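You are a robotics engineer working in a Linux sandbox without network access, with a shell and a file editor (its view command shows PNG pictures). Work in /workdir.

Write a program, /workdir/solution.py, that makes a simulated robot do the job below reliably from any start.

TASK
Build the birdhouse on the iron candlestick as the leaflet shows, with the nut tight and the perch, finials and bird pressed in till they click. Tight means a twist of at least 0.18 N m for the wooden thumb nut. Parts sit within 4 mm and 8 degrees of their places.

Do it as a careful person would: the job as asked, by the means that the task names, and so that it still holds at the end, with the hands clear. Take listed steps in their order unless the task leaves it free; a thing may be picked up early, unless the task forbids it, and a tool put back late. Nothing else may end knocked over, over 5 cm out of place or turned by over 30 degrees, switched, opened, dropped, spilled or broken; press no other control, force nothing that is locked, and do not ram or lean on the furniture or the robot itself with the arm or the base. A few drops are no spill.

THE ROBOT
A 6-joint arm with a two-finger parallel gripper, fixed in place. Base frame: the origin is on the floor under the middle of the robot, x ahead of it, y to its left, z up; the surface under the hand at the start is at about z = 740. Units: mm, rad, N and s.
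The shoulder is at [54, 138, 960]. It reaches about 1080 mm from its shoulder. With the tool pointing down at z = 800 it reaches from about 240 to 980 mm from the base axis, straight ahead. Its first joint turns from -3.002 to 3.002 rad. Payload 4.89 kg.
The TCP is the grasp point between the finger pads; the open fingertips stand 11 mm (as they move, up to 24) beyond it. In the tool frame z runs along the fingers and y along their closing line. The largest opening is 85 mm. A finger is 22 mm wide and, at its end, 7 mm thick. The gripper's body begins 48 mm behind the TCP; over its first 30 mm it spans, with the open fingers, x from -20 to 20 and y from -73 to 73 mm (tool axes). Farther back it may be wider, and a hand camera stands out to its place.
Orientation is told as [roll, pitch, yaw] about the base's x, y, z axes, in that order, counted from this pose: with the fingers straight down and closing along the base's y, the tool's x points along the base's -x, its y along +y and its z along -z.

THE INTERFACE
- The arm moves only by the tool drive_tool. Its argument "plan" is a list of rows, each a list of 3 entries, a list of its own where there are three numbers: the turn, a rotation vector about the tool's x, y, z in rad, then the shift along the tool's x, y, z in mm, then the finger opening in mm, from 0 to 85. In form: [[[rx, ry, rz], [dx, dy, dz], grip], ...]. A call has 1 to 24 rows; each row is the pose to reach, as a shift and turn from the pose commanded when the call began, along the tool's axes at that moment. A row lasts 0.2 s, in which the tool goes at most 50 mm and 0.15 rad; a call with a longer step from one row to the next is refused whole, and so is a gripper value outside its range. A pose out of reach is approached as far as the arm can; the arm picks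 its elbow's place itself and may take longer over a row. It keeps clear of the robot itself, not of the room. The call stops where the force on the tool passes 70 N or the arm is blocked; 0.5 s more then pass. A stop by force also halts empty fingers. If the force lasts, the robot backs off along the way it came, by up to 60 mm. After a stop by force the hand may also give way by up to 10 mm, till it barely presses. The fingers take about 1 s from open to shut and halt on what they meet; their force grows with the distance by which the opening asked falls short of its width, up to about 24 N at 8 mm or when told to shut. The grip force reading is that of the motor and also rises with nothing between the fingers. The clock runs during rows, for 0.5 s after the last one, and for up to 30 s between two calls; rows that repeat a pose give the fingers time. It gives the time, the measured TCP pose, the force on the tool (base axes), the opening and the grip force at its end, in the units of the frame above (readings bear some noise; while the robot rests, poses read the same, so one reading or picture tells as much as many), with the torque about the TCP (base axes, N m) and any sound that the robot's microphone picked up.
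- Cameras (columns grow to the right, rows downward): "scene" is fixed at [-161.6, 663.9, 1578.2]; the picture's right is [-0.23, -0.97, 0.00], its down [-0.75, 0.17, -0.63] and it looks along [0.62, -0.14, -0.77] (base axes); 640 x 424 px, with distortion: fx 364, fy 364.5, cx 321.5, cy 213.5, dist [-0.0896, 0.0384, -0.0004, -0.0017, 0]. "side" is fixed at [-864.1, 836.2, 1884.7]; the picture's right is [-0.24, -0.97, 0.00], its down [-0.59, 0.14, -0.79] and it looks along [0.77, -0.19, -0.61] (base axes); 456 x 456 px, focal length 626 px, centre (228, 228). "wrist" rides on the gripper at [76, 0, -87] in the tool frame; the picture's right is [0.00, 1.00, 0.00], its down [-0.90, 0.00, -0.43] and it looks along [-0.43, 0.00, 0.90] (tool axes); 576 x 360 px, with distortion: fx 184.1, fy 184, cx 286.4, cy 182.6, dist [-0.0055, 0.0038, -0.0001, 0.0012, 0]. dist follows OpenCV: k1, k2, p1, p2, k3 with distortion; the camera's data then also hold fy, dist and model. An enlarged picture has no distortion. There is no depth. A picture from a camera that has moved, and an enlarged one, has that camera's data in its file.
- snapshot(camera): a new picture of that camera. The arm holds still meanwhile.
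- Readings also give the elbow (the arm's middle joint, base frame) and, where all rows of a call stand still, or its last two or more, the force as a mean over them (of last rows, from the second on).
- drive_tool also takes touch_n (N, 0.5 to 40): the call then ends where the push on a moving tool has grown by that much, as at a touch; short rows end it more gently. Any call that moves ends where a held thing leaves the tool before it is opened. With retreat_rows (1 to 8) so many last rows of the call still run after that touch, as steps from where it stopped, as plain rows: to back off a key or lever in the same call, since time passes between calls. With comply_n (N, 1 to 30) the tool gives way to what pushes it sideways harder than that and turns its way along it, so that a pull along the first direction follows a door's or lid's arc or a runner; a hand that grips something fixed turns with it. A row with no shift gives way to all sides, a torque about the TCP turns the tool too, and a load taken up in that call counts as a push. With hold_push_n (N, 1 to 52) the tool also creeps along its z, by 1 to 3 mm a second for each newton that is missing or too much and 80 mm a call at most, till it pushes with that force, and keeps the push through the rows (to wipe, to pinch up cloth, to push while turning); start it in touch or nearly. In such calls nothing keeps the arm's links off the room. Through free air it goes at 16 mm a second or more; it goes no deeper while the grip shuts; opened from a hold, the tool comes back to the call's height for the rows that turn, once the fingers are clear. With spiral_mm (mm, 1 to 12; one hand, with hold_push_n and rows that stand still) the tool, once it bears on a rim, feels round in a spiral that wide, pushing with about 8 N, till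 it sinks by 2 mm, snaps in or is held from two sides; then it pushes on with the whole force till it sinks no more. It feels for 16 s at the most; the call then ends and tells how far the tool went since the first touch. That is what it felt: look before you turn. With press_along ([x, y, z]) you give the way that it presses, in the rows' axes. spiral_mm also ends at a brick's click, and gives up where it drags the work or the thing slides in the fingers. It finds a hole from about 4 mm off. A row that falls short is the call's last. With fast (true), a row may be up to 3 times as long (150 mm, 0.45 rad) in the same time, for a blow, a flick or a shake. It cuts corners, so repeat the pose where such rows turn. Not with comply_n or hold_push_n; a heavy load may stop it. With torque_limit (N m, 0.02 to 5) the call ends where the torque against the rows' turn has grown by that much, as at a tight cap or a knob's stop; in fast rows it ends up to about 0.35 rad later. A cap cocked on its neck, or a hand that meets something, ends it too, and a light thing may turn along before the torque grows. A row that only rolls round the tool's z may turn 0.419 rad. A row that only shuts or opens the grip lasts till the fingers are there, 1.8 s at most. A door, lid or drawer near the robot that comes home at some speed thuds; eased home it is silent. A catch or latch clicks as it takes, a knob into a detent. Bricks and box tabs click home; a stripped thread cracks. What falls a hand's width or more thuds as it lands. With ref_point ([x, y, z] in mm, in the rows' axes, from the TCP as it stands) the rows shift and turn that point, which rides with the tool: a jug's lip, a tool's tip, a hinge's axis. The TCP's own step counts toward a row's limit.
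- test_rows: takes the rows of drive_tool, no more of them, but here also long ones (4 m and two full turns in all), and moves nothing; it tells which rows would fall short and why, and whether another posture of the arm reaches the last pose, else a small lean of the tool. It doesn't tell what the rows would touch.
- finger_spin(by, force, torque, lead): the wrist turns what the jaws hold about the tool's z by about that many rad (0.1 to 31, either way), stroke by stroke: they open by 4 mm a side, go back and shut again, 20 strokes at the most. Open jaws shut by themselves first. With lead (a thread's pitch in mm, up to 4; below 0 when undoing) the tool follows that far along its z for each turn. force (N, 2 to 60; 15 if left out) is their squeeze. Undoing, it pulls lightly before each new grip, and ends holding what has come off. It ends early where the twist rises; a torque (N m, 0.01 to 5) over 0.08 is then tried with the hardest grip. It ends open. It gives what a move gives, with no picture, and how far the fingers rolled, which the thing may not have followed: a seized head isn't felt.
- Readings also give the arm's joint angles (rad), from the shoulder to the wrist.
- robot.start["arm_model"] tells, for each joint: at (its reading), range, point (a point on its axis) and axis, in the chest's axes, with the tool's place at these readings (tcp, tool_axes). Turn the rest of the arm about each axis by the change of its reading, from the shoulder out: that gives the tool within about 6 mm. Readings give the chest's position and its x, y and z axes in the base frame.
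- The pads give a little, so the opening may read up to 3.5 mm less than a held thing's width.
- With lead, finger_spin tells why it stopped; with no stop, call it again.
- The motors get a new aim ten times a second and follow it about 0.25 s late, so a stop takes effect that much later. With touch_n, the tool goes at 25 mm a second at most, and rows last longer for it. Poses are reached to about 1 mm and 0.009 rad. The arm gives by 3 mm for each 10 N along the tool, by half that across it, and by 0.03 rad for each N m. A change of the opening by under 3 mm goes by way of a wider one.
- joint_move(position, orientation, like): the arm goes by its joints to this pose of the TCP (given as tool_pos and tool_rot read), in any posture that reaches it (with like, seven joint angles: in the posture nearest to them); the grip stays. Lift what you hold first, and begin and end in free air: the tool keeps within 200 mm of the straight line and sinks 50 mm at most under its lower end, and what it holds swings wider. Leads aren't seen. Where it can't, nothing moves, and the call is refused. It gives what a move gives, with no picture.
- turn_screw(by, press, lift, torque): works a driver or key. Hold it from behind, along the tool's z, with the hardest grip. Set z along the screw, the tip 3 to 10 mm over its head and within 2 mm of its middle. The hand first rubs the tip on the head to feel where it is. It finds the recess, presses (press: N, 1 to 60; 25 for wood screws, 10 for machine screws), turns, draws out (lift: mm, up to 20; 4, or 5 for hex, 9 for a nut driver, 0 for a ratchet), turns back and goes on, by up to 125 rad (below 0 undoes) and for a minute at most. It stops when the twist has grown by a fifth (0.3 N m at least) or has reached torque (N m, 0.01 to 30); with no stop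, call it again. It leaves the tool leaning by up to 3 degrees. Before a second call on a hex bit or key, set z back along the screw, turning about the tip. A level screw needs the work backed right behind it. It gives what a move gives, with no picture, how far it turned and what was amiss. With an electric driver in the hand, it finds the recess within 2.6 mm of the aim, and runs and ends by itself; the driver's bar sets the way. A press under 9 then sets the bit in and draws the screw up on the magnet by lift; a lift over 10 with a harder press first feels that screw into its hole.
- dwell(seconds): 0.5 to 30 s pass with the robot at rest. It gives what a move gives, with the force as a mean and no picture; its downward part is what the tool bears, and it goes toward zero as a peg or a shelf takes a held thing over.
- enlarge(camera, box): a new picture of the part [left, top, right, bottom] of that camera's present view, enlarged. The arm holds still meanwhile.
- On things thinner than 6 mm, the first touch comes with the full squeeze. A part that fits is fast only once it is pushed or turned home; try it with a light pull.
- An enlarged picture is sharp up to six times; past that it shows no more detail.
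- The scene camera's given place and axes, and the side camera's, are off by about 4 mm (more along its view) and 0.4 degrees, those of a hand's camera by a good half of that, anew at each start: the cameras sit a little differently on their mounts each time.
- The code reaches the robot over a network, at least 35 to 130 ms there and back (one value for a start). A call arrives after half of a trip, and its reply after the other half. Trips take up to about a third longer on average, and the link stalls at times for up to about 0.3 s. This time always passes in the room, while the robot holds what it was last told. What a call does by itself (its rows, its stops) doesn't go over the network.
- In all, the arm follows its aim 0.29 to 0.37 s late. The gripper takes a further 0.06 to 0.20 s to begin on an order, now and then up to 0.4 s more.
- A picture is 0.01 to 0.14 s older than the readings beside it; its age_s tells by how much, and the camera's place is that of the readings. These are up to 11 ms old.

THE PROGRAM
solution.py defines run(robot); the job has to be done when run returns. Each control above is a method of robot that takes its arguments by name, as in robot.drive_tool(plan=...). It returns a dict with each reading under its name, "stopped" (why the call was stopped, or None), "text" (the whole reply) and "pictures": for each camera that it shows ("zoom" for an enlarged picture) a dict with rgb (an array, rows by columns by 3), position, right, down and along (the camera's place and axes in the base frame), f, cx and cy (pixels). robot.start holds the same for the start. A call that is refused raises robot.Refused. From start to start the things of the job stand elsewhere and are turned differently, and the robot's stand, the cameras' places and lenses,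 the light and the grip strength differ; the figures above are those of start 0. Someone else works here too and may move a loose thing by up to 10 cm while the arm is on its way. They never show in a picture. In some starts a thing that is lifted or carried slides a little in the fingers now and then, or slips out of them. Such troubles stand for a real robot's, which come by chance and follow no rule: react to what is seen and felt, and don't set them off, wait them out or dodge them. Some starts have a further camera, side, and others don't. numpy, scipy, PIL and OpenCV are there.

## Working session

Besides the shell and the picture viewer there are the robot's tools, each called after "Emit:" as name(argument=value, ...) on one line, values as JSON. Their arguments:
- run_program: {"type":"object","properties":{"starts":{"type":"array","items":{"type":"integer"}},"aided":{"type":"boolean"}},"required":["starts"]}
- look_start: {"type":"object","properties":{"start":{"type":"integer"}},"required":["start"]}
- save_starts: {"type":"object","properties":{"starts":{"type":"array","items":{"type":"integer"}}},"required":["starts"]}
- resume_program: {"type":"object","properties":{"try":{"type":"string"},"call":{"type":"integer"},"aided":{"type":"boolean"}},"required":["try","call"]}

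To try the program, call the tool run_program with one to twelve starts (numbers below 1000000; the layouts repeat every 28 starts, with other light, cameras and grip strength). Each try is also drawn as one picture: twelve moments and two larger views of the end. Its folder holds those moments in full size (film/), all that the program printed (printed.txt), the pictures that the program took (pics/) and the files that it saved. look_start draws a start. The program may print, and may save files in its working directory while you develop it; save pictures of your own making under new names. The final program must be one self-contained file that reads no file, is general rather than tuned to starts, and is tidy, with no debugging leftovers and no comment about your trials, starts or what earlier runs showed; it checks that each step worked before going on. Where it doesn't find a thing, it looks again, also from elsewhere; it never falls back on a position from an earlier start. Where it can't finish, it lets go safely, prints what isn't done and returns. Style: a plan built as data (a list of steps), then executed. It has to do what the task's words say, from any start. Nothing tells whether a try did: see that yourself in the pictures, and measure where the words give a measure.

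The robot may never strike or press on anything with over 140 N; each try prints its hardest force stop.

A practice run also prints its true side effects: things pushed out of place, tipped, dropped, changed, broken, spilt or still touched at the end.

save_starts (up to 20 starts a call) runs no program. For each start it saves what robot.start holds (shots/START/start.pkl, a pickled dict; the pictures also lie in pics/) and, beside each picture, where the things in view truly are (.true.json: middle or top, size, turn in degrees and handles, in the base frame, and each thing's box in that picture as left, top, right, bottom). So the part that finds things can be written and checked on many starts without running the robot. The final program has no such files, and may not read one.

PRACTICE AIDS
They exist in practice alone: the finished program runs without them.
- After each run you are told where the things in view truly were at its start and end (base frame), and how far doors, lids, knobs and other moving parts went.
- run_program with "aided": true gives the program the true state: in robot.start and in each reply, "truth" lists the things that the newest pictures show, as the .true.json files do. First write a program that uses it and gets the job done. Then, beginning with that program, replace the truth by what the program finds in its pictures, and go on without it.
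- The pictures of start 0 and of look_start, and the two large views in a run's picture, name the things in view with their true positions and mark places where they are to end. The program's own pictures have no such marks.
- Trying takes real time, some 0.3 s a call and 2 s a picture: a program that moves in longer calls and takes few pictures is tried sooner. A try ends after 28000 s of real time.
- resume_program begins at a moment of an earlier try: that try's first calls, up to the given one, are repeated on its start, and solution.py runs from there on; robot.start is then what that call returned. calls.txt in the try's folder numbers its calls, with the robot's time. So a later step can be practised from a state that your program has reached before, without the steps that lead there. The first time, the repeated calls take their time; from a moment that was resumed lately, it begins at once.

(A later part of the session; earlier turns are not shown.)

```bash
cd /workdir && cat src/c_vision.py src/d_arm.py
```

```text
# ---------------------------------------------------------------- seeing

# log(red / green), log(blue / green) and log brightness: of the table's wood, and of each colour against the wood.
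WOOD = (0.27, -0.39, 4.6)
TONES = {"green": (-0.39, 0.05, 0.0), "black": (-0.16, 0.27, -0.8), "brown": (0.07, 0.05, -0.35),
         "grey": (-0.23, 0.32, -0.1), "red": (0.73, 0.19, -0.6), "white": (-0.15, 0.21, 0.25),
         "pine": (0.02, -0.03, 0.1), "blue": (-0.6, 0.65, 0.05), "wood": (0, 0, 0)}


class View:
    """An undistorted picture with its camera's pose, and the hand as it stood."""

    def __init__(self, rgb, focal, centre, camera, hand):
        self.rgb, self.focal, self.centre, self.camera, self.hand = rgb, focal, np.array(centre), camera, hand

    def smooth(self):
        return cv2.GaussianBlur(self.rgb.astype(np.float32), (0, 0), 0.7)

    def pixels(self, local):
        return local[..., :2] / np.maximum(local[..., 2:], 1) * self.focal + self.centre

    def project(self, points):
        return self.pixels(self.camera.inverse() @ points)

    def contains(self, pixels):
        return ((pixels > 2) & (pixels < np.array(self.rgb.shape[1::-1]) - 3)).all(-1)

    def in_sight(self, points, others, owner=None):
        """Which points lie in the picture with nothing before them but the thing that they belong to."""
        local = self.camera.inverse() @ points
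        seen = self.contains(self.pixels(local)) & (local[:, 2] > 20)
        for other in (self.hand, *others):
            if other.name != owner:
                back, margin = other.pose.inverse(), 1 if other is self.hand and owner != "fingers" else -0.8
                seen[seen] = ~other.shape.hides(back @ points[seen], back @ self.camera.p, margin)
        return seen

    def shown(self, thing, others):
        """The edge points of a thing that are in sight."""
        index = thing.shape.outline(thing.pose.inverse() @ self.camera.p)
        return index[self.in_sight(thing.pose @ thing.shape.points[index], others, thing.name)]

    def tones(self):
        red, green, blue = np.moveaxis(np.log(self.smooth + 6), 2, 0)
        tones = np.stack([red - green, blue - green, (red + green + blue) / 3], axis=2)
        some = tones[::4, ::4]
        wooden = (abs(some - WOOD) < (0.15, 0.2, 0.8)).all(2)
        off_middle = np.linalg.norm(np.argwhere(wooden) - np.array(wooden.shape) / 2, axis=1)
        wood = some[wooden][np.argsort(off_middle)[:wooden.size // 8]]
        return tones - np.float32(np.median(wood, axis=0) if len(wood) > wooden.size // 12 else WOOD)

    def likeness(self, colour, known=()):
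        """How well each pixel fits a colour, from 0 to 1; 0 where a known thing accounts for that colour."""
        tone = np.float32(TONES[colour])
        doubt = np.float32([0.06 + 0.2 * np.hypot(*tone[:2])] * 2 + [0.4])
        likeness = np.exp(-(((self.tones - tone) / doubt) ** 2).sum(2) / 2)
        if colour == "white":
            likeness[self.smooth.min(2) > 225] = 1
        for thing in (t for t in known if t.shape.colour == colour):
            for solid in thing.shape.solids:
                grown = solid + np.sign(solid - solid.mean(0)) * (6 if thing.shape is LEAFLET else 0)
                likeness[self.patch(self.camera.inverse() @ thing.pose @ grown)] = 0
        return likeness

    def coloured(self, things, others):
        """How well the picture shows the colours of the things where they are thought to be."""
        values = []
        for thing in (t for t in things if t.shape.colour):
            points = thing.pose @ thing.shape.inner
            points = points[self.in_sight(points, [*things, *others], thing.name)]
            values += list(lookup(self.likeness(thing.shape.colour), self.project(points)))
        return np.mean(np.minimum(1, 4 * np.array(values))) if values else 0.8

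    def edge_maps(self):
        """For each of eight directions, how clearly an edge runs that way through each pixel."""
        fine = self.smooth - cv2.GaussianBlur(self.smooth, (0, 0), 2.5)
        dx, dy = (cv2.Sobel(fine, -1, *order, scale=0.25) for order in ((1, 0), (0, 1)))
        xx, yy, xy = (dx * dx).sum(2), (dy * dy).sum(2), (dx * dy).sum(2)
        strength, across = (xx + yy) / (xx + yy + 50), np.arctan2(2 * xy, xx - yy) / 2
        return [strength * np.sin(across - k * math.pi / 8) ** 12 for k in range(8)]

    def patch(self, local):
        """The rows and columns of the pixels that a convex solid covers; its corners are in the camera's frame."""
        mask = np.zeros(self.rgb.shape[:2], np.uint8)
        front, back = local[local[:, 2] > 10], local[local[:, 2] <= 10, None]
        if len(front):
            cuts = front + (back - front) * ((front[:, 2:] - 10) / (front[:, 2:] - back[..., 2:]))
            cv2.fillConvexPoly(mask, cv2.convexHull(np.int32(self.pixels(np.vstack([front, *cuts])).round())), 1)
        return np.nonzero(mask)

    def depth_map(self, things):
        """How far from the camera's plane the nearest of the things lies at each pixel."""
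        depth = np.full(self.rgb.shape[:2], 1e4, np.float32)
        for thing in things:
            placed = self.camera.inverse() @ thing.pose
            for solid, planes in zip(thing.shape.solids, thing.shape.planes):
                rows, columns = self.patch(placed @ solid)
                normals = planes[:, :3] @ placed.R.T
                offsets = planes[:, 3] - normals @ placed.p
                rays = np.c_[(np.c_[columns, rows] - self.centre) / self.focal, np.ones(len(rows))]
                entry = offsets[offsets > 0] / np.maximum(1e-3, -rays @ normals[offsets > 0].T)
                depth[rows, columns] = np.minimum(depth[rows, columns], entry.max(1, initial=0))
        return depth


def lookup(image, pixels, *layer):
    """The values of an image at the nearest pixels, 0 outside it."""
    column, row = np.moveaxis(np.rint(pixels).astype(int), -1, 0)
    inside = (column >= 0) & (row >= 0) & (column < image.shape[-1]) & (row < image.shape[-2])
    return image[(*layer, row * inside, column * inside)] * inside


def layer_of(directions):
    """Which of the edge maps answers to each direction in the picture."""
    return np.rint(np.arctan2(directions[..., 1], directions[..., 0]) * 8 / np.pi).astype(int) % 8


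def sample(image, pixels):
    pixels = pixels.astype(np.float32)
    return cv2.remap(image, pixels[..., 0], pixels[..., 1], cv2.INTER_LINEAR, borderMode=cv2.BORDER_REPLICATE)


class Slack:
    """A small motion that is sought. The spread is the doubt about it, along and about the axes of a frame."""

    def __init__(self, spread):
        self.pose, self.stiffness = Pose(), np.r_[spread[:3], np.radians(spread[3:])] ** -2.0


class Edges:
    """The edge points of some things that show in a view, paired with edges of the picture.

    The things move by each of the slacks in turn: {slack: the frame that it is given in}.
    """

    def __init__(self, view, things, others, slacks):
        picks = [(thing, view.shown(thing, [*others, *things])) for thing in things]
        self.view, self.slacks = view, slacks
        self.points = np.concatenate([t.pose @ t.shape.points[i] for t, i in picks])
        self.tangent = np.concatenate([t.shape.tangent[i] @ t.pose.R.T for t, i in picks])
        self.length = np.concatenate([t.shape.weight[i] for t, i in picks])

    def to_camera(self):
        motion = self.view.camera.inverse()
        for slack, frame in reversed(self.slacks.items()):
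            motion = motion @ about(frame, slack.pose)
        return motion

    def pair(self, reach):
        """Finds the likeliest edge of the picture across each point, within about reach."""
        view, to_camera = self.view, self.to_camera()
        local = to_camera @ self.points
        pixels, self.scale = view.pixels(local), view.focal / local[:, 2]
        along = view.pixels(local + self.tangent @ to_camera.R.T) - pixels
        size = np.linalg.norm(along, axis=1) + 1e-9
        along /= size[:, None]
        self.normal = along[:, ::-1] * [-1, 1]
        self.expected = self.length * np.minimum(1, size / self.scale)
        span = int(max(3, reach * np.median(self.scale))) + 2
        steps = np.arange(-span, span + 1)
        grid = pixels[:, None] + steps[None, :, None] * self.normal[:, None]
        profile = sum(sample(view.smooth, grid + k * along[:, None]) for k in (-2, 0, 2)) / 3
        slope = np.linalg.norm(profile[:, 2:] - profile[:, :-2], axis=2)
        before, middle, after = slope[:, :-2], slope[:, 1:-1], slope[:, 2:]
        strength = middle * ((middle >= before) & (middle > after))
        offset = steps[2:-2] + np.clip((before - after) / np.minimum(before - 2 * middle + after, -1e-6), -1, 1) / 2
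        merit = strength ** 2.5 / (strength ** 2 + 64) * np.exp(-2 * (offset / span) ** 2)
        best = np.arange(len(merit)), merit.argmax(1)
        self.found = pixels + offset[best][:, None] * self.normal
        self.weight = self.expected * strength[best] ** 2 / (strength[best] ** 2 + 25)

    def misfit(self):
        """How far each point lies from its edge in pixels, and how that changes with the slacks."""
        local = self.to_camera() @ self.points
        error = ((self.view.pixels(local) - self.found) * self.normal).sum(1)
        pull = np.c_[self.normal, -(self.normal * local[:, :2]).sum(1) / local[:, 2]] * self.scale[:, None]
        frames = [frame.inverse() @ self.view.camera for frame in self.slacks.values()]
        return error, np.hstack([np.c_[pull @ f.R.T, np.cross(f @ local, pull @ f.R.T)] for f in frames])

    def borne_out(self):
        """The share of the edges that the picture confirms, the rarer direction counting as much as the other."""
        near = abs(self.misfit()[0]) < np.maximum(1, 0.5 * self.scale)
        found, expected = (np.linalg.det(self.normal.T * w @ self.normal) for w in (self.weight * near, self.expected))
        return math.sqrt(max(0, found) / (expected + 1e-6))


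def adjust(sights, reach):
    """Takes up the slacks of some edges till they lie on those of the pictures. Returns the share borne out."""
    sights = [edges for edges in sights if len(edges.points) > 5]
    if not sights:
        return 0.0
    slacks = list(dict.fromkeys(slack for edges in sights for slack in edges.slacks))
    columns = [np.concatenate([6 * slacks.index(slack) + np.arange(6) for slack in e.slacks]) for e in sights]
    stiffness = np.concatenate([slack.stiffness for slack in slacks])
    x = np.zeros(len(stiffness))
    for width in [*np.geomspace(reach, 0.7, 3 + round(2.5 * math.log(reach / 0.7))), 0.7]:
        for edges in sights:
            edges.pair(width)
        for _ in range(3):
            matrix, vector = np.diag(stiffness), -stiffness * x
            for edges, index in zip(sights, columns):
                error, jacobian = edges.misfit()
                soft = np.maximum(0.6, width * edges.scale / 4)
                weighted = jacobian.T * (edges.weight / (1 + (error / soft) ** 2) ** 2 / (2 * soft) ** 2)
                matrix[np.ix_(index, index)] += weighted @ jacobian
                vector[index] -= weighted @ error
            x += np.linalg.solve(matrix, vector)
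            for slack, taken in zip(slacks, x.reshape(-1, 6)):
                slack.pose = twist(taken)
    return np.average([edges.borne_out() for edges in sights], weights=[len(edges.points) for edges in sights])


ON_TABLE = (20, 20, 0.3, 0.1, 0.1, 10)
ROUGHLY_ON_TABLE = (20, 20, 3, 0.5, 0.5, 10)
WRIST_SEAT = (3, 3, 3, 0.3, 0.3, 0.3)
FIXED_SEAT = (4, 4, 6, 0.5, 0.5, 0.5)


def fit(things, views, others, frame, spread, reach):
    """Moves things as one body till their edges lie on those in the views. Returns the motion and how well they do."""
    slack = Slack(spread)
    quality = adjust([Edges(view, things, others, {slack: frame}) for view in views], reach)
    return about(frame, slack.pose), quality


class Clues:
    """What a view shows of some things that are sought, once the known things are accounted for."""

    def __init__(self, view, sought, known, table):
        self.view, self.depth = view, view.depth_map([view.hand, *known])
        self.scale = view.focal / (view.camera.p[2] - table)
        self.colours = {t.shape.colour: view.likeness(t.shape.colour, known) for t in sought if t.shape.colour}
        unexplained = np.ones_like(self.depth)
        for thing in known:
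            for point in thing.pose @ thing.shape.points[view.shown(thing, known)]:
                cv2.circle(unexplained, np.int32(view.project(point).round()), 2, 0, -1)
        unexplained *= cv2.erode(self.depth, np.ones((7, 7))) > 140
        blots = [np.ones((2 * round(reach * max(1, self.scale)) + 1,) * 2) for reach in (1, 2, 5)]
        edges = np.array([sum(cv2.dilate(m * unexplained, blot) for blot in blots) / 3 for m in view.edge_maps])
        self.edges = edges - 0.6 * edges.mean(0)

    def place(self, points):
        """The pixels of points, and which of them are in sight."""
        local = self.view.camera.inverse() @ points
        pixels = self.view.pixels(local)
        return pixels, local[..., 2] < lookup(self.depth, pixels) + 2


def buried(points, things, table):
    """Which points lie well inside one of the things or under the table's top."""
    inside = points[..., 2] < table - 2
    for thing in things:
        local = thing.pose.inverse() @ points
        near = ((local > thing.shape.low) & (local < thing.shape.high)).all(-1)
        inside[near] |= thing.shape.depths(local[near]) < -2
    return inside


class Hunt:
    """Looks for things that move as one body, by how well the colours and edges of some views suit them.

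    A trial is a row of six: where the anchor, a point inside the largest thing, goes, and the turn about it.
    """

    def __init__(self, things, views, known, table):
        self.clues, self.known, self.table = [Clues(view, things, known, table) for view in views], known, table
        self.random, self.painted = np.random.default_rng(0), [t for t in things if t.shape.colour]
        key = self.key = max(self.painted, key=lambda t: t.shape.radius)
        self.anchor = key.pose @ min(key.shape.inner, key=lambda point: math.dist(point, key.shape.middle))
        self.step = np.clip(key.shape.radius / 8, 4, 16)
        edges = np.concatenate([np.c_[t.pose @ t.shape.points - self.anchor, t.shape.tangent @ t.pose.R.T,
                                      t.shape.left @ t.pose.R.T, t.shape.right @ t.pose.R.T, t.shape.sharp]
                                for t in things])
        share = np.concatenate([t.shape.weight * (1 if t.shape.colour else 0.3) for t in things])
        self.edges = np.split(self.random.choice(edges, 400, p=share / share.sum()), [3, 6, 9, 12], 1)

    def rate(self, trials, with_edges):
        spin, spots = Rotation.from_rotvec(-trials[:, 3:]).as_matrix(), trials[:, None, :3]
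        inner = {thing: spots + (thing.pose @ thing.shape.inner - self.anchor) @ spin for thing in self.painted}
        colour, edge = np.zeros((2, 2, len(trials)))
        for clues, thing in itertools.product(self.clues, self.painted):
            pixels, seen = clues.place(inner[thing])
            colour += (lookup(clues.colours[thing.shape.colour], pixels) * seen).sum(1), seen.sum(1) + 10
        score = colour[0] / colour[1] * (buried(inner[self.key][:, :20], self.known, self.table).mean(1) < 0.33)
        if not with_edges:
            return score
        points, tangent, left, right = (vectors @ spin for vectors in self.edges[:4])
        points += spots
        for clues in self.clues:
            a, b = (np.einsum("ijk,ijk->ij", clues.view.camera.p - points, side) > 0 for side in (left, right))
            pixels, seen = clues.place(points)
            seen &= (a != b) | ((self.edges[4].T > 0) & a & b)
            layer = layer_of(clues.view.project(points + tangent) - pixels)
            edge += (lookup(clues.edges, pixels, layer) * seen).sum(1), seen.sum(1) + 10
        return np.sqrt(score) * edge[0] / edge[1]

    def best(self, trials, count, apart=0.0, with_edges=True):
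        """The best trials, so many steps apart."""
        scores = [self.rate(chunk, with_edges) for chunk in np.array_split(trials, 1 + len(trials) // 500)]
        trials, chosen = trials[np.argsort(-np.concatenate(scores))], []
        turns = Rotation.from_rotvec(trials[:, 3:]).as_quat()
        while apart and len(trials) and len(chosen) < count:
            chosen.append(trials[0])
            keep = ((abs(trials - trials[0])[:, :3].max(1) > apart * self.step)
                    | (abs(turns @ turns[0]) < math.cos(math.radians(apart * 5))))
            trials, turns = trials[keep], turns[keep]
        return np.array(chosen or trials[:count])

    def improve(self, trials, freedom, scatters, count):
        """Scatters the best trials again and again, along and about the axes that are free."""
        for scatter in scatters:
            trials = self.best(trials, 60, 1 + 2 * scatter)
            more = np.tile(trials, (30, 1))
            noise = self.random.normal(0, scatter, more.shape) * freedom * np.repeat([self.step, 0.17], 3)
            turns = Rotation.from_rotvec(noise[:, 3:]) * Rotation.from_rotvec(more[:, 3:])
            trials = np.r_[trials, np.c_[more[:, :3] + noise[:, :3], turns.as_rotvec()]]
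        return self.best(trials, count, 2)

    def motions(self, trials):
        return [twist(trial) @ Pose(-self.anchor) for trial in trials]

    def among(self, motions):
        """The likeliest of some motions."""
        return self.motions(self.best(np.array([np.r_[m @ self.anchor, m.rotvec()] for m in motions]), 16, 0.6))

    @staticmethod
    def grid(region, heights, step):
        middle, radius = region
        steps = np.arange(-radius, radius, step)
        points = np.stack(np.meshgrid(steps, steps, heights), axis=-1).reshape(-1, 3)
        return points[np.hypot(*points.T[:2]) < radius] + [middle[0], middle[1], 0]

    def on_table(self, region):
        """The likeliest motions that slide and turn the things over a round region of the table: (middle, radius)."""
        clues, spots = self.clues[0], self.grid(region, self.anchor[2:], self.step)
        colour, size = clues.colours[self.key.shape.colour], (round(4 * self.key.shape.radius * clues.scale),) * 2
        contrast = (colour - cv2.blur(colour, size)) * (cv2.blur(clues.view.likeness("wood"), size) > 0.05)
        pixels, seen = clues.place(spots)
        merit = seen * lookup(contrast, pixels)
        spots = spots[np.argsort(-merit)[:min(1500, (merit > 0.15).sum())]]
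        if not len(spots):
            return []
        turned = [np.c_[spots, np.tile(yaw * Z, (len(spots), 1))] for yaw in np.radians(range(0, 360, 10))]
        trials = np.concatenate([self.best(group, 800, with_edges=False) for group in turned])
        return self.motions(self.improve(trials, (1, 1, 0, 0, 0, 1), (0.7, 0.4, 0.2), 10))

    def anywhere(self, region, top):
        """The likeliest motions that leave a single part in any attitude over a round region, up to a height."""
        shape, step, random, count = self.key.shape, self.step, self.random, 5000
        spots = self.grid(region, np.arange(self.table + 3, top, 1.5 * step), 1.5 * step)
        spots, trials = spots[~buried(spots, self.known, self.table)], []
        merit = np.zeros(len(spots))
        for clues in self.clues:
            width = shape.radius * clues.scale
            clue = (cv2.GaussianBlur(clues.colours[shape.colour], (0, 0), width / 6)
                    * cv2.GaussianBlur(clues.edges.max(0), (0, 0), width / 3))
            pixels, seen = clues.place(spots)
            merit += np.log(np.where(seen, lookup(clue, pixels) + 0.01, 0.04))
        spots, own = spots[np.argsort(-merit)[:5000]], Rotation.from_matrix(self.key.pose.R)
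        lying = Rotation.from_matrix([rest.R for rest in rests(shape)]) * own.inv()
        while len(spots) and len(trials) < 6:
            near = np.linalg.norm(spots - spots[0], axis=1) < shape.radius
            yaws = Rotation.from_rotvec(random.uniform(0, 2 * np.pi, (count, 1)) * Z)
            turns = np.r_[(yaws * lying[random.integers(len(lying), size=count)]).as_rotvec(),
                          Rotation.from_quat(random.normal(size=(count, 4))).as_rotvec()]
            places = random.choice(spots[near][:40], 2 * count) + random.normal(0, step / 2, (2 * count, 3))
            trials.append(self.best(np.c_[places, turns], 2000, with_edges=False))
            spots = spots[~near]
        flips = own * Rotation.from_euler("xy", list(itertools.product((0, 180), range(0, 360, 15))), True) * own.inv()
        trials = [np.c_[np.tile(trial[:3], (len(flips), 1)), (Rotation.from_rotvec(trial[3:]) * flips).as_rotvec()]
                  for trial in self.improve(np.concatenate(trials), 1, (1, 0.7, 0.5), 12)]
        return self.motions(self.improve(np.concatenate(trials), 1, (0.8, 0.6, 0.4, 0.3, 0.2), 30))


def calibrate(groups, views, finger_view, fingers, far_views, reach):
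    """Makes the things on the table, the views of the hand's camera and the far views of the fixed one agree.

    Corrects them all, and returns the correction to the seat of the hand's camera.
    """
    mount, fixed = Slack(WRIST_SEAT), Slack(FIXED_SEAT)
    table = Slack((0.01, 0.01, 3, 0.001, 0.001, 0.001))
    cameras = {view: {mount: view.camera, Slack((0.2, 0.2, 0.2, 0.03, 0.03, 0.03)): view.camera}
               for view in (*views, finger_view)} | {view: {fixed: view.camera} for view in far_views}
    places = [{Slack((10, 10, 0.1, 0.05, 0.05, 3)): group[0].pose, table: Pose()} for group in groups]
    kit = [thing for group in groups for thing in group]
    adjust([Edges(finger_view, [fingers], [], cameras[finger_view]),
            *[Edges(view, group, kit, place | cameras[view]) for view in (*views, *far_views)
              for group, place in zip(groups, places)]], reach)
    for group, place in zip(groups, places):
        for thing, (slack, frame) in itertools.product(group, place.items()):
            thing.pose = about(frame, slack.pose) @ thing.pose
    for view in cameras:
        view.camera = view.camera @ (fixed if view in far_views else mount).pose.inverse()
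    return mount.pose.inverse()


def take_aim(view, things):
    """Corrects the pose of the fixed camera's view, by things whose places are known. Returns how well they fit."""
    edges, random, trials = Edges(view, things, [], {}), np.random.default_rng(0), np.zeros((1, 6))
    some = random.choice(len(edges.points), 500, p=edges.length / edges.length.sum())
    local = view.camera.inverse() @ edges.points[some]
    layer = layer_of(view.pixels(local + edges.tangent[some] @ view.camera.R) - view.pixels(local))
    for scatter, blur, count in (1.3, 2, 30000), (0.4, 1.5, 6000), (0.2, 1, 6000), (0.1, 0.7, 6000):
        maps = np.array([cv2.GaussianBlur(edge_map, (0, 0), blur) for edge_map in view.edge_maps])
        noise = random.normal(0, scatter, (count, 6)) * Slack(FIXED_SEAT).stiffness ** -0.5
        trials = np.r_[trials, random.choice(trials, count) + noise]
        scores = [lookup(maps, view.pixels(local + x[..., :3] + np.cross(x[..., 3:], local)), layer).mean(1)
                  for x in np.array_split(trials[:, None], 50)]
        trials = trials[np.argsort(-np.concatenate(scores))[:40]]
    view.camera = view.camera @ twist(trials[0]).inverse()
    motion, quality = fit(things, [view], [], view.camera, FIXED_SEAT, 2)
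    view.camera = motion.inverse() @ view.camera
    return quality


# ---------------------------------------------------------------- moving

class Arm:
    """The robot's controls, in poses of the base frame."""

    def __init__(self, robot):
        self.robot, self.mount, self.grip, self.heard = robot, CAMERA_MOUNT, 85.0, ""
        self.read(robot.start)
        self.aim = self.tool
        scene = robot.start["pictures"]["scene"]
        axes = Rotation.from_matrix(np.c_[scene["right"], scene["down"], scene["along"]])
        self.fixed = Pose(scene["position"], axes.as_matrix())

    def read(self, reply):
        self.reply = reply
        self.tool = Pose(reply["tool_pos"], Rotation.from_euler("xyz", reply["tool_rot"]).as_matrix() @ DOWN.R)
        self.opening, self.force = reply["grip_width"], np.array(reply["force"])
        self.heard += str(reply.get("heard") or "")

    def follow(self, waypoints, stride=45.0, **options):
        """Goes straight from one pose to the next. Returns why it was stopped, if it was."""
        poses = [self.aim]
        for goal in waypoints:
            start = poses[-1]
            step = start.inverse() @ goal
            count = max(1, math.ceil(np.linalg.norm(step.p) / stride), math.ceil(step.angle() / min(7, stride / 4)))
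            poses += [start.towards(goal, (k + 1) / count) for k in range(count)]
        poses = poses[1:]
        while poses:
            steps = [self.aim.inverse() @ pose for pose in poses[:24]]
            steps = list(itertools.takewhile(lambda s: s.angle() < 110, steps))
            goal, poses = poses[len(steps) - 1], poses[len(steps):]
            plan = [[s.rotvec().tolist(), s.p.tolist(), self.grip] for s in steps]
            self.read(self.robot.drive_tool(plan=plan, **options))
            strayed = np.linalg.norm(self.tool.p - goal.p) > 5 or {"comply_n", "hold_push_n"} & set(options)
            self.aim = self.tool if strayed or self.reply["stopped"] else goal.towards(self.tool, 0.35)
            if self.reply["stopped"]:
                return self.reply["stopped"]
        return None

    def set_grip(self, opening):
        self.grip = float(opening)
        self.read(self.robot.drive_tool(plan=[[[0, 0, 0], [0, 0, 0], self.grip]]))

    def rest(self, seconds=0.5):
        self.read(self.robot.dwell(seconds=seconds))

    def spin(self, **how):
        self.read(self.robot.finger_spin(**how))
        self.aim, self.grip = self.tool, self.opening

    def camera(self, name, tool):
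        return tool @ self.mount if name == "wrist" else self.fixed

    def preview(self, tool, camera="wrist"):
        """A view that tells what a camera would take in with the tool at a pose."""
        wide = self.robot.start["pictures"][camera]
        return View(wide["rgb"], wide["f"], (wide["cx"], wide["cy"]), self.camera(camera, tool),
                    hand_at(tool, self.opening))

    def look(self, points, margin=12.0, camera="wrist"):
        """An enlarged picture that takes in the points."""
        wide = self.robot.start["pictures"][camera]
        size, (k1, k2) = np.array(wide["rgb"].shape[1::-1], float), wide.get("dist", (0, 0))[:2]
        local = self.camera(camera, self.tool).inverse() @ points
        depth = np.maximum(local[:, 2:], 30)
        rays = local[:, :2] / depth
        square = np.minimum(1, (rays ** 2).sum(1, keepdims=True))
        pixels = rays * (1 + k1 * square + k2 * square ** 2) * wide["f"] + [wide["cx"], wide["cy"]]
        low, high = (pixels - margin * wide["f"] / depth).min(0), (pixels + margin * wide["f"] / depth).max(0)
        half = size / 2 * np.clip(((high - low) / size).max(), 1 / 6, 1)
        centre = np.clip((low + high) / 2, half, size - half)
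        return self.enlarge(np.r_[centre - half, centre + half], camera)

    def enlarge(self, corners, camera="wrist"):
        picture = self.robot.enlarge(camera=camera, box=[float(c) for c in corners])["pictures"]["zoom"]
        return View(picture["rgb"], picture["f"], (picture["cx"] - 0.5, picture["cy"] - 0.5),
                    self.camera(camera, self.tool), hand_at(self.tool, self.opening))

    def fingers(self):
        return Thing("fingers", Shape(pads(self.opening)), self.tool)

    def panorama(self):
        """A sharp picture of all that the hand's camera sees before the fingers, put together from six."""
        wide = self.robot.start["pictures"]["wrist"]
        size, centre = np.array(wide["rgb"].shape[1::-1]) // 3, 3 * np.array([wide["cx"], wide["cy"]]) - 8
        rgb = np.zeros((6 * size[1] - 8, 9 * size[0] - 12, 3), np.uint8)
        for corner in itertools.product(range(3), range(2)):
            tile = self.enlarge(np.r_[corner * size, corner * size + size])
            scale = 3 * wide["f"] / tile.focal
            cv2.warpAffine(tile.rgb, np.c_[np.eye(2) * scale, centre - scale * tile.centre], rgb.shape[1::-1], rgb,
                           cv2.INTER_LINEAR, cv2.BORDER_TRANSPARENT)
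        return View(rgb, 3 * wide["f"], centre, tile.camera, tile.hand)


def viewpoint(point, distance, yaw, tilt=0.0, above=10.0, aside=0.0):
    """The tool pose that has a point at a distance from the camera, so far above and beside its axis."""
    attitude = turn("z", yaw) @ turn("y", tilt) @ DOWN
    return attitude.moved(point - attitude @ CAMERA_MOUNT @ turn("x", above) @ turn("y", aside) @ (Z * distance))


def outward(point):
    return turn("z", polar(point)[1]) @ X


def drawn_in(tool):
    """The pose, moved towards the robot as far as the arm's reach demands."""
    while joints_for(tool)[1] < 4 and polar(tool.p)[0] > 400:
        tool = tool.moved(-2 * outward(tool.p))
    return tool


def rise(pose, height):
    path = []
    while pose.p[2] < height - 0.1:
        pose = drawn_in(pose.moved(Z * min(25, height - pose.p[2])))
        path.append(pose)
    return path


def swing(start, goal):
    """Poses from start to goal with the joints turning evenly, so that the wrist stays within its range."""
    a, b = joints_for(start)[0], joints_for(goal)[0]
    count = math.ceil(max(abs(b - a).max() / 0.11, np.linalg.norm(goal.p - start.p) / 40, 1))
    return [arm_at(a + (b - a) * k / count)[0] for k in range(1, count)] + [goal]
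```

```bash
cd /workdir && cat src/e_plan.py
```

```text
# ---------------------------------------------------------------- the plan

@dataclass(eq=False)
class Spot:
    """A place for a part: on which thing (None: the table) and where on it.

    The part slides in by the depth along its own z, and may lean about its x by the play while it does.
    """
    base: str | None
    pose: Pose
    depth: float = 0.0
    play: float = 0.0


@dataclass(eq=False)
class Step:
    label: str
    shape: Shape
    spot: Spot
    finish: str = "set"


NUT_SPOT = Spot("floor", at(), STUD_Z - SEAT_Z)
PLAN = [
    Step("the floor on the candlestick", FLOOR, Spot("candlestick", at(z=SEAT_Z), 21)),
    Step("the nut", NUT, NUT_SPOT, "screw"),
    Step("the back gable", BACK_GABLE, Spot("floor", at(0, GABLE_Y, 0, 180), 11, 3)),
    Step("the front gable", FRONT_GABLE, Spot("floor", at(0, -GABLE_Y), 11, 3)),
    *[Step("a side wall", WALL, Spot("floor", at(x, 0, 0, 90), 84)) for x in (WALL_X, -WALL_X)],
    Step("the perch", PERCH, Spot("front gable", at(0, -6, PERCH_Z) @ turn("x", 90), 11), "click"),
    *[Step("a picket", PICKET, Spot("floor", at(x, PICKET_Y, -9), 9, 3)) for x in PICKET_XS],
    Step("the roof", ROOF, Spot("floor", at(z=56.4), 16)),
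    *[Step("a finial", FINIAL, Spot("roof", at(0, y, RIDGE_Z), 11), "click") for y in (FINIAL_Y, -FINIAL_Y)],
    Step("the bird", BIRD, Spot("roof", at(z=RIDGE_Z), 11), "click"),
]

# Where each part stands in its rack or tray.
HOMES = {name: Spot(group[0][0], pose, 14 if shape is WALL else 11, 0 if group[0][1] is TRAY else 3)
         for group in GROUPS for name, shape, pose in group[1:]}


# ---------------------------------------------------------------- grasps

APPROACH_GAP, RELEASE_GAP, SLOT_GAP = 16.0, 7.0, 6.0


@dataclass(eq=False)
class Grasp:
    """The tool's pose in a part's frame, the width held, and how much less it is liked than the best.

    In a tippy grasp, on the rim of a board or on a round body, the part can lean towards either pad. In a slotted
    one the fingers stand in slots of the part.
    """
    tool: Pose
    width: float
    cost: float = 0.0
    tippy: bool = False
    slotted: bool = False

    def opening(self, gap):
        return min(85.0, self.width + (SLOT_GAP if self.slotted else gap))


def both(*angles):
    return sorted({s * a for a in angles for s in (-1, 1)})


def pinches(point, beyond, width, tilts=(0,), leans=(0,), yaw=0, cost=0.0):
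    """Grasps whose fingertips pass a point of the part by some way, with the hand either way round.

    Untilted, the fingers point down and close along y, turned by the yaw. The hand tilts about the closing line
    and leans across it.
    """
    reach = fingertip(width) - beyond
    return [Grasp(at(*point, yaw) @ turn("y", tilt) @ turn("x", lean) @ at(z=reach, yaw=flip) @ DOWN,
                  width, cost + (tilt / 35) ** 2 + abs(lean) / 8)
            for tilt in tilts for lean in leans for flip in (0, 180)]


def edge_pinches(point, thickness, tilts, leans):
    """Grasps on the rim of a board with the hand leaning: so shallow that the board wedges without turning."""
    grasps = []
    for tilt, lean in itertools.product(tilts, leans):
        a = math.radians(abs(lean))
        depth = thickness * max(0.58, math.tan(a + 0.08))
        middle = np.array(point) + turn("y", tilt) @ (-Z * depth / 2)
        grasps += pinches(middle, (depth * math.cos(a) - thickness * math.sin(a)) / 2,
                          thickness * math.cos(a) + depth * math.sin(a), [tilt], [lean], cost=3 + (lean / 20) ** 2)
    return [replace(grasp, tippy=True) for grasp in grasps]


def low_pinches(points, up, closing, width, tilts=both(0, 32, 45, 58), cost=3.0, **kind):
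    """Grasps for a part that lies with one of its directions up: the pads reach down to a point and no farther."""
    grasps = []
    for (rank, point), grasp in itertools.product(enumerate(points), pinches((0, 0, 0), 0, width, tilts)):
        corners = grasp.tool @ np.concatenate(pads(width))
        lowest = corners[corners[:, 2] < corners[:, 2].min() + 0.3].mean(0)
        tool = Pose(point, np.c_[np.cross(closing, up), closing, up]) @ grasp.tool.moved(-lowest)
        grasps.append(Grasp(tool, width, cost + grasp.cost + rank / 2, **kind))
    return grasps


def grid(xs, ys, zs):
    return list(itertools.product(xs, ys, zs))


EAVES, SLOPE, SPINE = (turn("y", angle) @ X for angle in (45, -45, -5.8))
GABLE_GRASPS = [
    *pinches((0, 0, 107), 11, 12, both(0, 15, 30, 45)),
    *[g for s in (-1, 1) for g in pinches((s * 18, 0, 84), 6, 12, (s * 15, s * 30, s * 45), cost=1)],
    *[g for s in (-1, 1) for g in pinches((s * 26, 0, 80), 4, 12, (s * 60, s * 68, s * 76), cost=1)],
    *edge_pinches((0, 0, PEAK_Z), 12, both(0, 20, 40), both(5, 10, 15, 20, 25, 30, 35)),
    *low_pinches(grid((-WALL_X, WALL_X), [6.8], (45, 20)), Y, X, 23),
    *low_pinches(grid([0], (4, 0), (-10, -13)), -Y, X, 50),
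    *low_pinches(grid([0], (-4, 0), (-10, -13)), Y, X, 50),
    *low_pinches([(0, 0, 6)], -Z, Y, 12, both(0, 30, 60))]
GRASPS = {
    FLOOR: [*low_pinches([(0, 0, -6)], Z, Y, 71.4, both(0, 15, 30, 45), 0, slotted=True),
            *low_pinches([(0, 0, -6)], -Z, Y, 71.4, both(0, 45), slotted=True),
            *pinches((0, -63.2, 8), 5.5, 40, yaw=90, cost=3), *pinches((0, -63.2, 8), 5.5, 16.5, cost=4),
            *pinches((0, -63.2, 8), 2, 40, both(15, 30), yaw=90, cost=4)],
    NUT: [*pinches((0, 0, 9), 6, 34), *low_pinches([(0, 0, 3)], Z, Y, 34, both(20, 45, 55)),
          *low_pinches([(0, 0, 14)], -Z, Y, 34), *low_pinches([(-6, 0, 9)], X, Y, 34, [0])],
    BACK_GABLE: GABLE_GRASPS,
    FRONT_GABLE: GABLE_GRASPS,
    WALL: [*[g for x in (-15, 0, 15) for g in pinches((x, 0, 66), 10, 6, both(0, 12, 24, 36), cost=abs(x) / 20)],
           *edge_pinches((0, 0, 77), 6, [0], both(5, 10, 15, 20, 25)),
           *pinches((24, 0, 66), 6, 6, (30, 45, 60, 75), cost=2),
           *low_pinches(grid([0], (-1.2, 0.3), (52, 38.5, 66)), Y, X, 70.6),
           *low_pinches(grid((0, 22), (-1.2, 0.3), [38.5]), Y, Z, 77, cost=5)],
    PERCH: [*pinches((0, 0, 33.2), 8, 16, (30, 38, 45)), *low_pinches(grid((-6, -3.5), [0], [31]), X, Y, 16),
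            *low_pinches([(-3.5, 0, 17)], X, Y, 10, both(0, 15), cost=5)],
    PICKET: [*pinches((0, 0, 36), 8, 6), *pinches((0, 0, 35), 4, 6, both(15, 25, 35)),
             *pinches((0, 0, 34), 1.5, 6, both(45, 55)), *pinches((0, 0, 29), 0, 14, both(50, 60), yaw=90),
             *low_pinches(grid([0], (-1.2, 0.3), (32, 20, 8)), Y, X, 14),
             *low_pinches(grid((-4.5, 0), [0], (32, 14)), X, Y, 6)],
    ROOF: [*pinches((0, 0, 83), 9, 19, both(0, 15, 30), yaw=90),
           *[g for y in (-35, 35) for g in pinches((0, y, 83), 3, 19, both(45, 58), yaw=90, cost=2)],
           *low_pinches(grid([50], (0, -40, 40), [19.4]), EAVES, SLOPE, 5.4, both(0, 45))],
    FINIAL: [*pinches((0, 0, 17), 9, 17, both(0, 12, 24, 36)), *low_pinches(grid((-6.5, -4), [0], [16]), X, Y, 17)],
    BIRD: [*[replace(g, tippy=True) for g in pinches((1.7, 0, 20.8), 9, 23, both(0, 15, 30), both(0, 8, 16))],
           *[g for s in (-1, 1) for g in low_pinches(grid([-4.7], (-7 * s, -4.5 * s), [31.5]), s * Y, SPINE, 57.4)],
           *[g for s in (-1, 1) for g in low_pinches([(0, -3 * s, -4)], s * Y, X, 13.6, [0], 6)]],
}


@functools.cache
def grasps_of(shape):
    """The grasps of a part at which the hand touches it with the pads alone, the best first."""
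    part = Thing("part", shape, Pose())
    return sorted((g for g in GRASPS[shape] if g.slotted or hand_at(g.tool, g.opening(4)).gap(part, 1) > 0.5),
                  key=lambda g: g.cost)


# ---------------------------------------------------------------- keeping clear

LINK_RADIUS = 62.0
MISS_COST, SLOT_COST, TABLE_COST = 2.0, 6.0, 14.0


def back_off(tool, distance):
    """The pose that far back along the fingers, drawn in as far as the arm's reach demands."""
    return drawn_in(tool @ at(z=-distance))


def posture_cost(tool):
    """Prefers a wrist far from its stop, the camera uppermost, and fingers that point away from the robot."""
    if tool.R[2, 2] > 0.2 or not reachable(tool):
        return math.inf
    joints, slack = joints_for(tool)
    return ((joints[5] / 3) ** 4 + max(0, -tool.R[2, 0]) + max(0, 1 - slack / 12)
            + 0.5 * math.hypot(*tool.R[:2, 2]) - 0.5 * tool.R[:, 2] @ outward(tool.p))


def arch(start, goal, room):
    """The lowest way up, across and down that keeps clear, and how far it falls short of the room that is wanted.

    The room that is wanted grows with the distance from the ends.
    """
    ends = [(pose, room(pose)) for pose in (start, goal)]
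    scant, best = min(3, *(gap for _, gap in ends)) - 1.5, (-12.0, [])
    for height in max(start.p[2], goal.p[2]) + np.arange(0, 330, 30):
        up, down = [start, *rise(start, height)], [goal, *rise(goal, height)][::-1]
        legs, spare = [up[1:], swing(up[-1], down[0]), down[1:]], 0.0
        for pose in itertools.takewhile(lambda _: spare > best[0], itertools.chain(*legs)):
            wanted = min(25, *(gap - 1 + 0.2 * math.dist(pose.p, end.p) for end, gap in ends))
            gap = room(pose, wanted)
            spare = min(spare, gap - wanted if gap > scant else -math.inf)
        best = max(best, (spare, legs), key=lambda b: b[0])
        if best[0] > -0.1:
            break
    return best


def way_up(end, room):
    """Short steps from a pose, always on from the roomiest place yet reached, till the hand can rise freely."""
    scant, ways, tried = min(3, room(end)) - 1.5, {(0, 0, 0): (0.0, [end])}, {(0, 0, 0)}
    while ways and len(tried) < 900:
        cell = max(ways, key=lambda c: ways[c][0])
        way = ways.pop(cell)[1]
        if all(room(pose, 16) >= 16 for pose in (way[-1], *rise(way[-1], end.p[2] + 220))):
            return way
        for near in {tuple(np.add(cell, step)) for step in grid((-1, 0, 1), (-1, 0, 1), (0, 1))} - tried:
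            tried.add(near)
            pose = end.moved(8 * np.array(near))
            gap = room(pose) if reachable(pose) else scant
            if gap > scant:
                ways[near] = (gap + 0.5 * near[2], way + [pose])
    return [end]


@dataclass
class Stance:
    """How a part stands in a spot while it is held: how it leans, and which of its like sides is which."""
    cost: float
    lean: Pose = None
    same: Pose = None


@dataclass
class Move:
    """With which grasp, opening and stance to pick a part up, and where to take it."""
    cost: float
    grasp: Grasp = None
    opening: float = 0.0
    stance: Stance = None
    spot: Spot = None


class Scene:
    """Where the things on the table are, and how the hand can move among them."""

    def __init__(self, table):
        self.table, self.things, self.spots, self.area = table, {}, dict(HOMES), None
        self.misses = collections.Counter()

    def others(self, *things):
        names = {thing.name for thing in things if thing}
        return [t for t in self.things.values() if t.name not in names]

    def carrier(self, thing):
        spot = self.spots.get(thing.name)
        return self.carrier(self.things[spot.base]) if spot and spot.base else thing

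    def group(self, thing):
        """All that stands together with a thing, the carrier first."""
        carrier = self.carrier(thing)
        return [carrier] + [t for t in self.others(carrier) if self.carrier(t) is carrier]

    def space(self, things, motion, far):
        """The room, up to far, that things would have among the rest of the kit after a motion."""
        return min((thing.moved(motion).gap(other, far) for thing in things for other in self.others(*things)
                    if other.shape is not LEAFLET), default=far)

    def pose_of(self, spot):
        return self.things[spot.base].pose @ spot.pose if spot.base else spot.pose

    def way_out(self, spot, lean):
        return (self.pose_of(spot) @ lean).R[:, 2] if spot.depth else Z

    def free_place(self, part):
        """The roomiest point of the table amid the kit that the hand reaches with ease."""
        corners = np.concatenate([t.pose @ t.shape.points[::5] for t in self.others(part)])[:, :2]
        points = np.random.default_rng(0).dirichlet(np.full(len(self.area), 0.3), 600) @ self.area
        return np.r_[max(points, key=lambda p: np.linalg.norm(corners - p, axis=1).min()
                         - max(0, abs(polar(p)[0] - 620) - 80)), self.table]

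    def room(self, tool, opening, obstacles, far, load=None):
        """The least room, up to far, round the hand, the arm's wrist and a load: (shape, pose in the hand)."""
        bodies = [hand_at(tool, opening)] + ([Thing("load", load[0], tool @ load[1])] if load else [])
        links = arm_at(joints_for(tool)[0])[1]
        gaps = [far, links[:, 2].min() - self.table - LINK_RADIUS]
        gaps += [body.corners()[:, 2].min() - self.table for body in bodies]
        for thing in obstacles:
            gaps += [body.gap(thing, far) for body in bodies]
            gaps.append(thing.shape.distance(thing.pose.inverse() @ links, far + LINK_RADIUS) - LINK_RADIUS)
        return min(gaps)

    def crowding(self, part, out, tool, width, opening, least):
        """How cramped it is to come to a part, grasp it and draw it out, or the reverse."""
        if not reachable(tool.moved(out)):
            return math.inf
        others, room = self.others(part), 6.0
        for pose, size, obstacles in ((tool, width, others), (tool, opening, others), (tool.moved(out), width, others),
                                      (back_off(tool, 20), opening, [part, *others])):
            room = self.room(pose, size, obstacles, room)
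            if room < least:
                return math.inf
        return (6 - room) / 3

    def retreat(self, tool, opening, obstacles):
        """The hand's way back from a grasp: along the fingers, then on like that or upwards, as there is room."""
        first = back_off(tool, 20)
        enough = min(4, self.room(first, opening, obstacles, 5) - 1)
        for back, up in (65, 0), (50, 15), (35, 30), (20, 45), (20, 20):
            way = [first.towards(drawn_in(back_off(tool, back).moved(Z * up)), share) for share in (0, 1 / 3, 2 / 3, 1)]
            if all(self.room(pose, opening, obstacles, 5) >= enough for pose in way[1:]):
                return way
        return [first]

    def stance(self, part, spot, grasp, gap, least=1.5):
        """The best way for a part to stand in a spot with the hand on it."""
        pose, ways = self.pose_of(spot), []
        for lean in both(0, 0 if grasp.tippy else spot.play):
            for same in SYMMETRIES[part.shape]:
                tool = pose @ turn("x", lean) @ same @ grasp.tool
                askew = spot is NUT_SPOT and (tool.R[2, 2] > -0.998 or math.dist(tool.p[:2], pose.p[:2]) > 2.5)
                ways.append(Stance(math.inf if askew else posture_cost(tool) + abs(lean) / 5, turn("x", lean), same))
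        best = Stance(math.inf)
        for way in sorted(ways, key=lambda w: w.cost):
            if way.cost < best.cost - 0.1:
                standing = Thing(part.name, part.shape, pose @ way.lean @ way.same)
                way.cost += self.crowding(standing, self.way_out(spot, way.lean) * (spot.depth + 4),
                                          standing.pose @ grasp.tool, grasp.width, grasp.opening(gap), least)
                best = min(best, way, key=lambda w: w.cost)
        return best

    def stations(self, part):
        """Vacant spots where a part can stand while the hand changes its grasp: slots first, then the table."""
        kin = next((kin for kin in (GABLES, (PERCH, FINIAL, BIRD)) if part.shape in kin), [part.shape])
        spots = [HOMES[name] for group in GROUPS for name, shape, _ in group[1:] if shape in kin]
        spots += [step.spot for step in PLAN if step.shape in kin and kin is GABLES]
        yaws = [180] if kin is GABLES else range(60, 360, 60) if part.shape is BIRD else []
        spots += [replace(spot, pose=spot.pose @ at(yaw=yaw)) for spot in spots for yaw in yaws]
        place = self.free_place(part)
        return [s for s in spots if self.is_vacant(s, part)] + [
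            Spot(None, at(*place, yaw) @ rest) for rest in rests(part.shape) for yaw in range(0, 360, 45)]

    def is_vacant(self, spot, part=None):
        return all(math.dist(t.pose.p, self.pose_of(spot).p) > 10 for t in self.others(part) if t.name != spot.base)

    def is_supported(self, part, motion):
        """Whether a part could lie where a motion takes it: on something and not inside it."""
        moved = part.moved(motion)
        height = moved.corners()[:, 2].min() - self.table
        return (height > -5 and buried(moved.pose @ part.shape.inner, self.others(part), self.table).mean() < 0.3
                and min(height, self.space([part], motion, 6)) < 6)

    def sits_in(self, part, spot):
        shift, angle = misplacement(part, self.pose_of(spot))
        return shift < 3.5 and angle < 7

    def spot_of(self, part, spots):
        """The spot that a part stands in, if any; only a likeness of it, if the part does not sit as it should."""
        for spot in spots:
            local = self.pose_of(spot).inverse() @ part.pose
            if math.hypot(*local.p[:2]) < 9 and -6 < local.p[2] < spot.depth and local.R[2, 2] > 0.85:
                return spot if self.sits_in(part, spot) else replace(spot, play=0)
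        return None

    def source(self, part):
        """The spot that a part is in, just as it stands."""
        return replace(self.spots.get(part.name) or Spot(None, None), base=None, pose=part.pose)

    def next_move(self, part, goal, gap=APPROACH_GAP, least=1.5):
        """The first move of the cheapest chain that takes a part to its goal, by way of stations if need be."""
        stance = functools.cache(functools.partial(self.stance, part))

        def best_move(here, there, limit):
            best = Move(limit)
            for grasp in itertools.takewhile(lambda g: g.cost < best.cost - 0.1, grasps_of(part.shape)):
                pick = stance(here, grasp, gap, least)
                cost = grasp.cost + pick.cost + MISS_COST * self.misses[part.name, grasp]
                if cost < best.cost:
                    cost += stance(there, grasp, RELEASE_GAP, least).cost
                    best = min(best, Move(cost, grasp, grasp.opening(gap), pick, there), key=lambda move: move.cost)
            return best

        reached, waiting = {self.source(part): (0.0, None)}, [goal, *self.stations(part)]
        while reached:
            here = min(reached, key=lambda spot: reached[spot][0])
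            total, first = reached.pop(here)
            if here is goal:
                return first
            waiting = [spot for spot in waiting if spot is not here]
            for there in waiting:
                base = total + (0 if there is goal else SLOT_COST if there.base else TABLE_COST)
                move = best_move(here, there, min(reached.get(s, [math.inf])[0] for s in (there, goal)) - base)
                if move.grasp:
                    reached[there] = (base + move.cost, first or move)
        return None

    def rough_move(self, part):
        """A move that takes hold of a loose part anyhow, only to lay it down where there is more room."""
        centre, points, grasps = part.pose @ part.shape.centre, part.pose @ part.shape.points, []
        for yaw, aside in itertools.product(range(0, 180, 12), both(0, 4, 8)):
            frame = at(*centre, yaw) @ at(aside)
            band = frame.inverse() @ points
            band = band[abs(band[:, 0]) < 11]
            low, high = band[:, 1].min(), band[:, 1].max()
            left, right = (band[abs(band[:, 1] - side) < 1, 0] for side in (low, high))
            skew = max(0, left.min() - right.max(), right.min() - left.max()) / (high - low)
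            if high - low < 78 and skew < 0.6:
                tips = frame @ [(0, (low + high) / 2, band[:, 2].min() + up) for up in (2.5, 4)]
                grasps += low_pinches(tips, Z, frame.R[:, 1], high - low, cost=8 * skew + abs(aside) / 4)
        costs = [grasp.cost + posture_cost(grasp.tool) for grasp in grasps]
        for gap, grasp in itertools.product((14, 6), [grasps[i] for i in np.argsort(costs) if costs[i] < math.inf]):
            if self.crowding(part, Z * 12, grasp.tool, grasp.width, grasp.opening(gap), 1) < math.inf:
                grasp = replace(grasp, tool=part.pose.inverse() @ grasp.tool)
                return Move(0, grasp, grasp.opening(gap), Stance(0, Pose(), Pose()))
        return None

    def pressing(self, things, points, way):
        """The handiest tool pose with the shut fingertips on one of the points of some things, to drag them a way."""
        touches = [touch for yaw in range(0, 180, 20)
                   for touch in low_pinches(points, Z, at(yaw=yaw) @ Y, 1, both(0, 30, 45, 58))]
        others = self.others(*things)
        costs = [touch.cost + posture_cost(touch.tool) + posture_cost(touch.tool.moved(way)) for touch in touches]
        for tool in (touches[i].tool for i in np.argsort(costs) if costs[i] < math.inf):
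            if (all(self.room(tool.moved(way * share), 1, others, 3) >= 3 for share in (0, 1, 0.5, 0.25, 0.75))
                    and self.room(tool.moved(Z * 4), 1, things, 1.5) >= 1.5
                    and self.room(back_off(tool.moved(Z * 6), 40), 1, self.others(), 5) >= 5):
                return tool
        return None

    def nearer(self, rack):
        """How to drag a rack a little towards the robot: the tool's pose and its way."""
        side = -np.sign(rack.pose.R[:, 1] @ outward(rack.pose.p))
        for way in (rack.pose.R[:, 1] * side * length for length in (42, 30, 18)):
            tool = self.pressing(self.group(rack), [rack.pose @ (0, 10 * side, rack.shape.high[2])], way)
            if tool and self.space(self.group(rack), Pose(way), 5) >= 5:
                return tool, way
        return None

    def into_the_open(self, part):
        """How to drag a loose part to where there is more room round it and the hand reaches it more easily."""
        area, centre = ConvexHull(self.area).equations, part.pose @ part.shape.centre

        def merit(way):
            outside = max(0, (area @ np.r_[(centre + way)[:2], 1]).max())
            return (self.space([part], Pose(way), 50) - max(0, polar(centre + way)[0] - 780) / 3 - outside / 2
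                    - np.linalg.norm(way) / 20)

        points = [centre, *sorted(part.pose @ part.shape.inner, key=lambda p: math.dist(p[:2], centre[:2]))[4::9]]
        columns = [point + np.arange(0, 60, 0.5)[:, None] * Z for point in points]
        tops = [top for column in columns for top in column[part.shape.depths(part.pose.inverse() @ column) < 0][-1:]]
        touching, ways = min(0, self.space([part], Pose(Z * 2), 1)), []
        for heading in (at(yaw=yaw) @ X for yaw in range(0, 360, 20)):
            free = itertools.takewhile(lambda d: self.space([part], Pose(heading * d + Z * 2), 1) > touching - 0.5,
                                       range(5, 165, 5))
            ways += [heading * length for length in free if length % 20 == 0]
        for way in sorted(ways, key=merit, reverse=True)[:25]:
            tool = self.pressing([part], tops, way)
            if tool:
                return tool, way
        return None

    def route(self, start, goal, opening, obstacles, load):
        """The way from one tool pose to another, in legs: out of a cramped place if need be, up, across and down."""
        def room(pose, far=25):
            return self.room(pose, opening, obstacles, far, load)

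        spare, legs = arch(start, goal, room)
        if spare < -6:
            out, back = way_up(start, room), way_up(goal, room)
            better, middle = arch(out[-1], back[-1], room)
            legs = [out[1:], *middle, back[-2::-1]] if better > spare else legs
        if not legs:
            raise Trouble("there is no clear way for the hand")
        return legs
```

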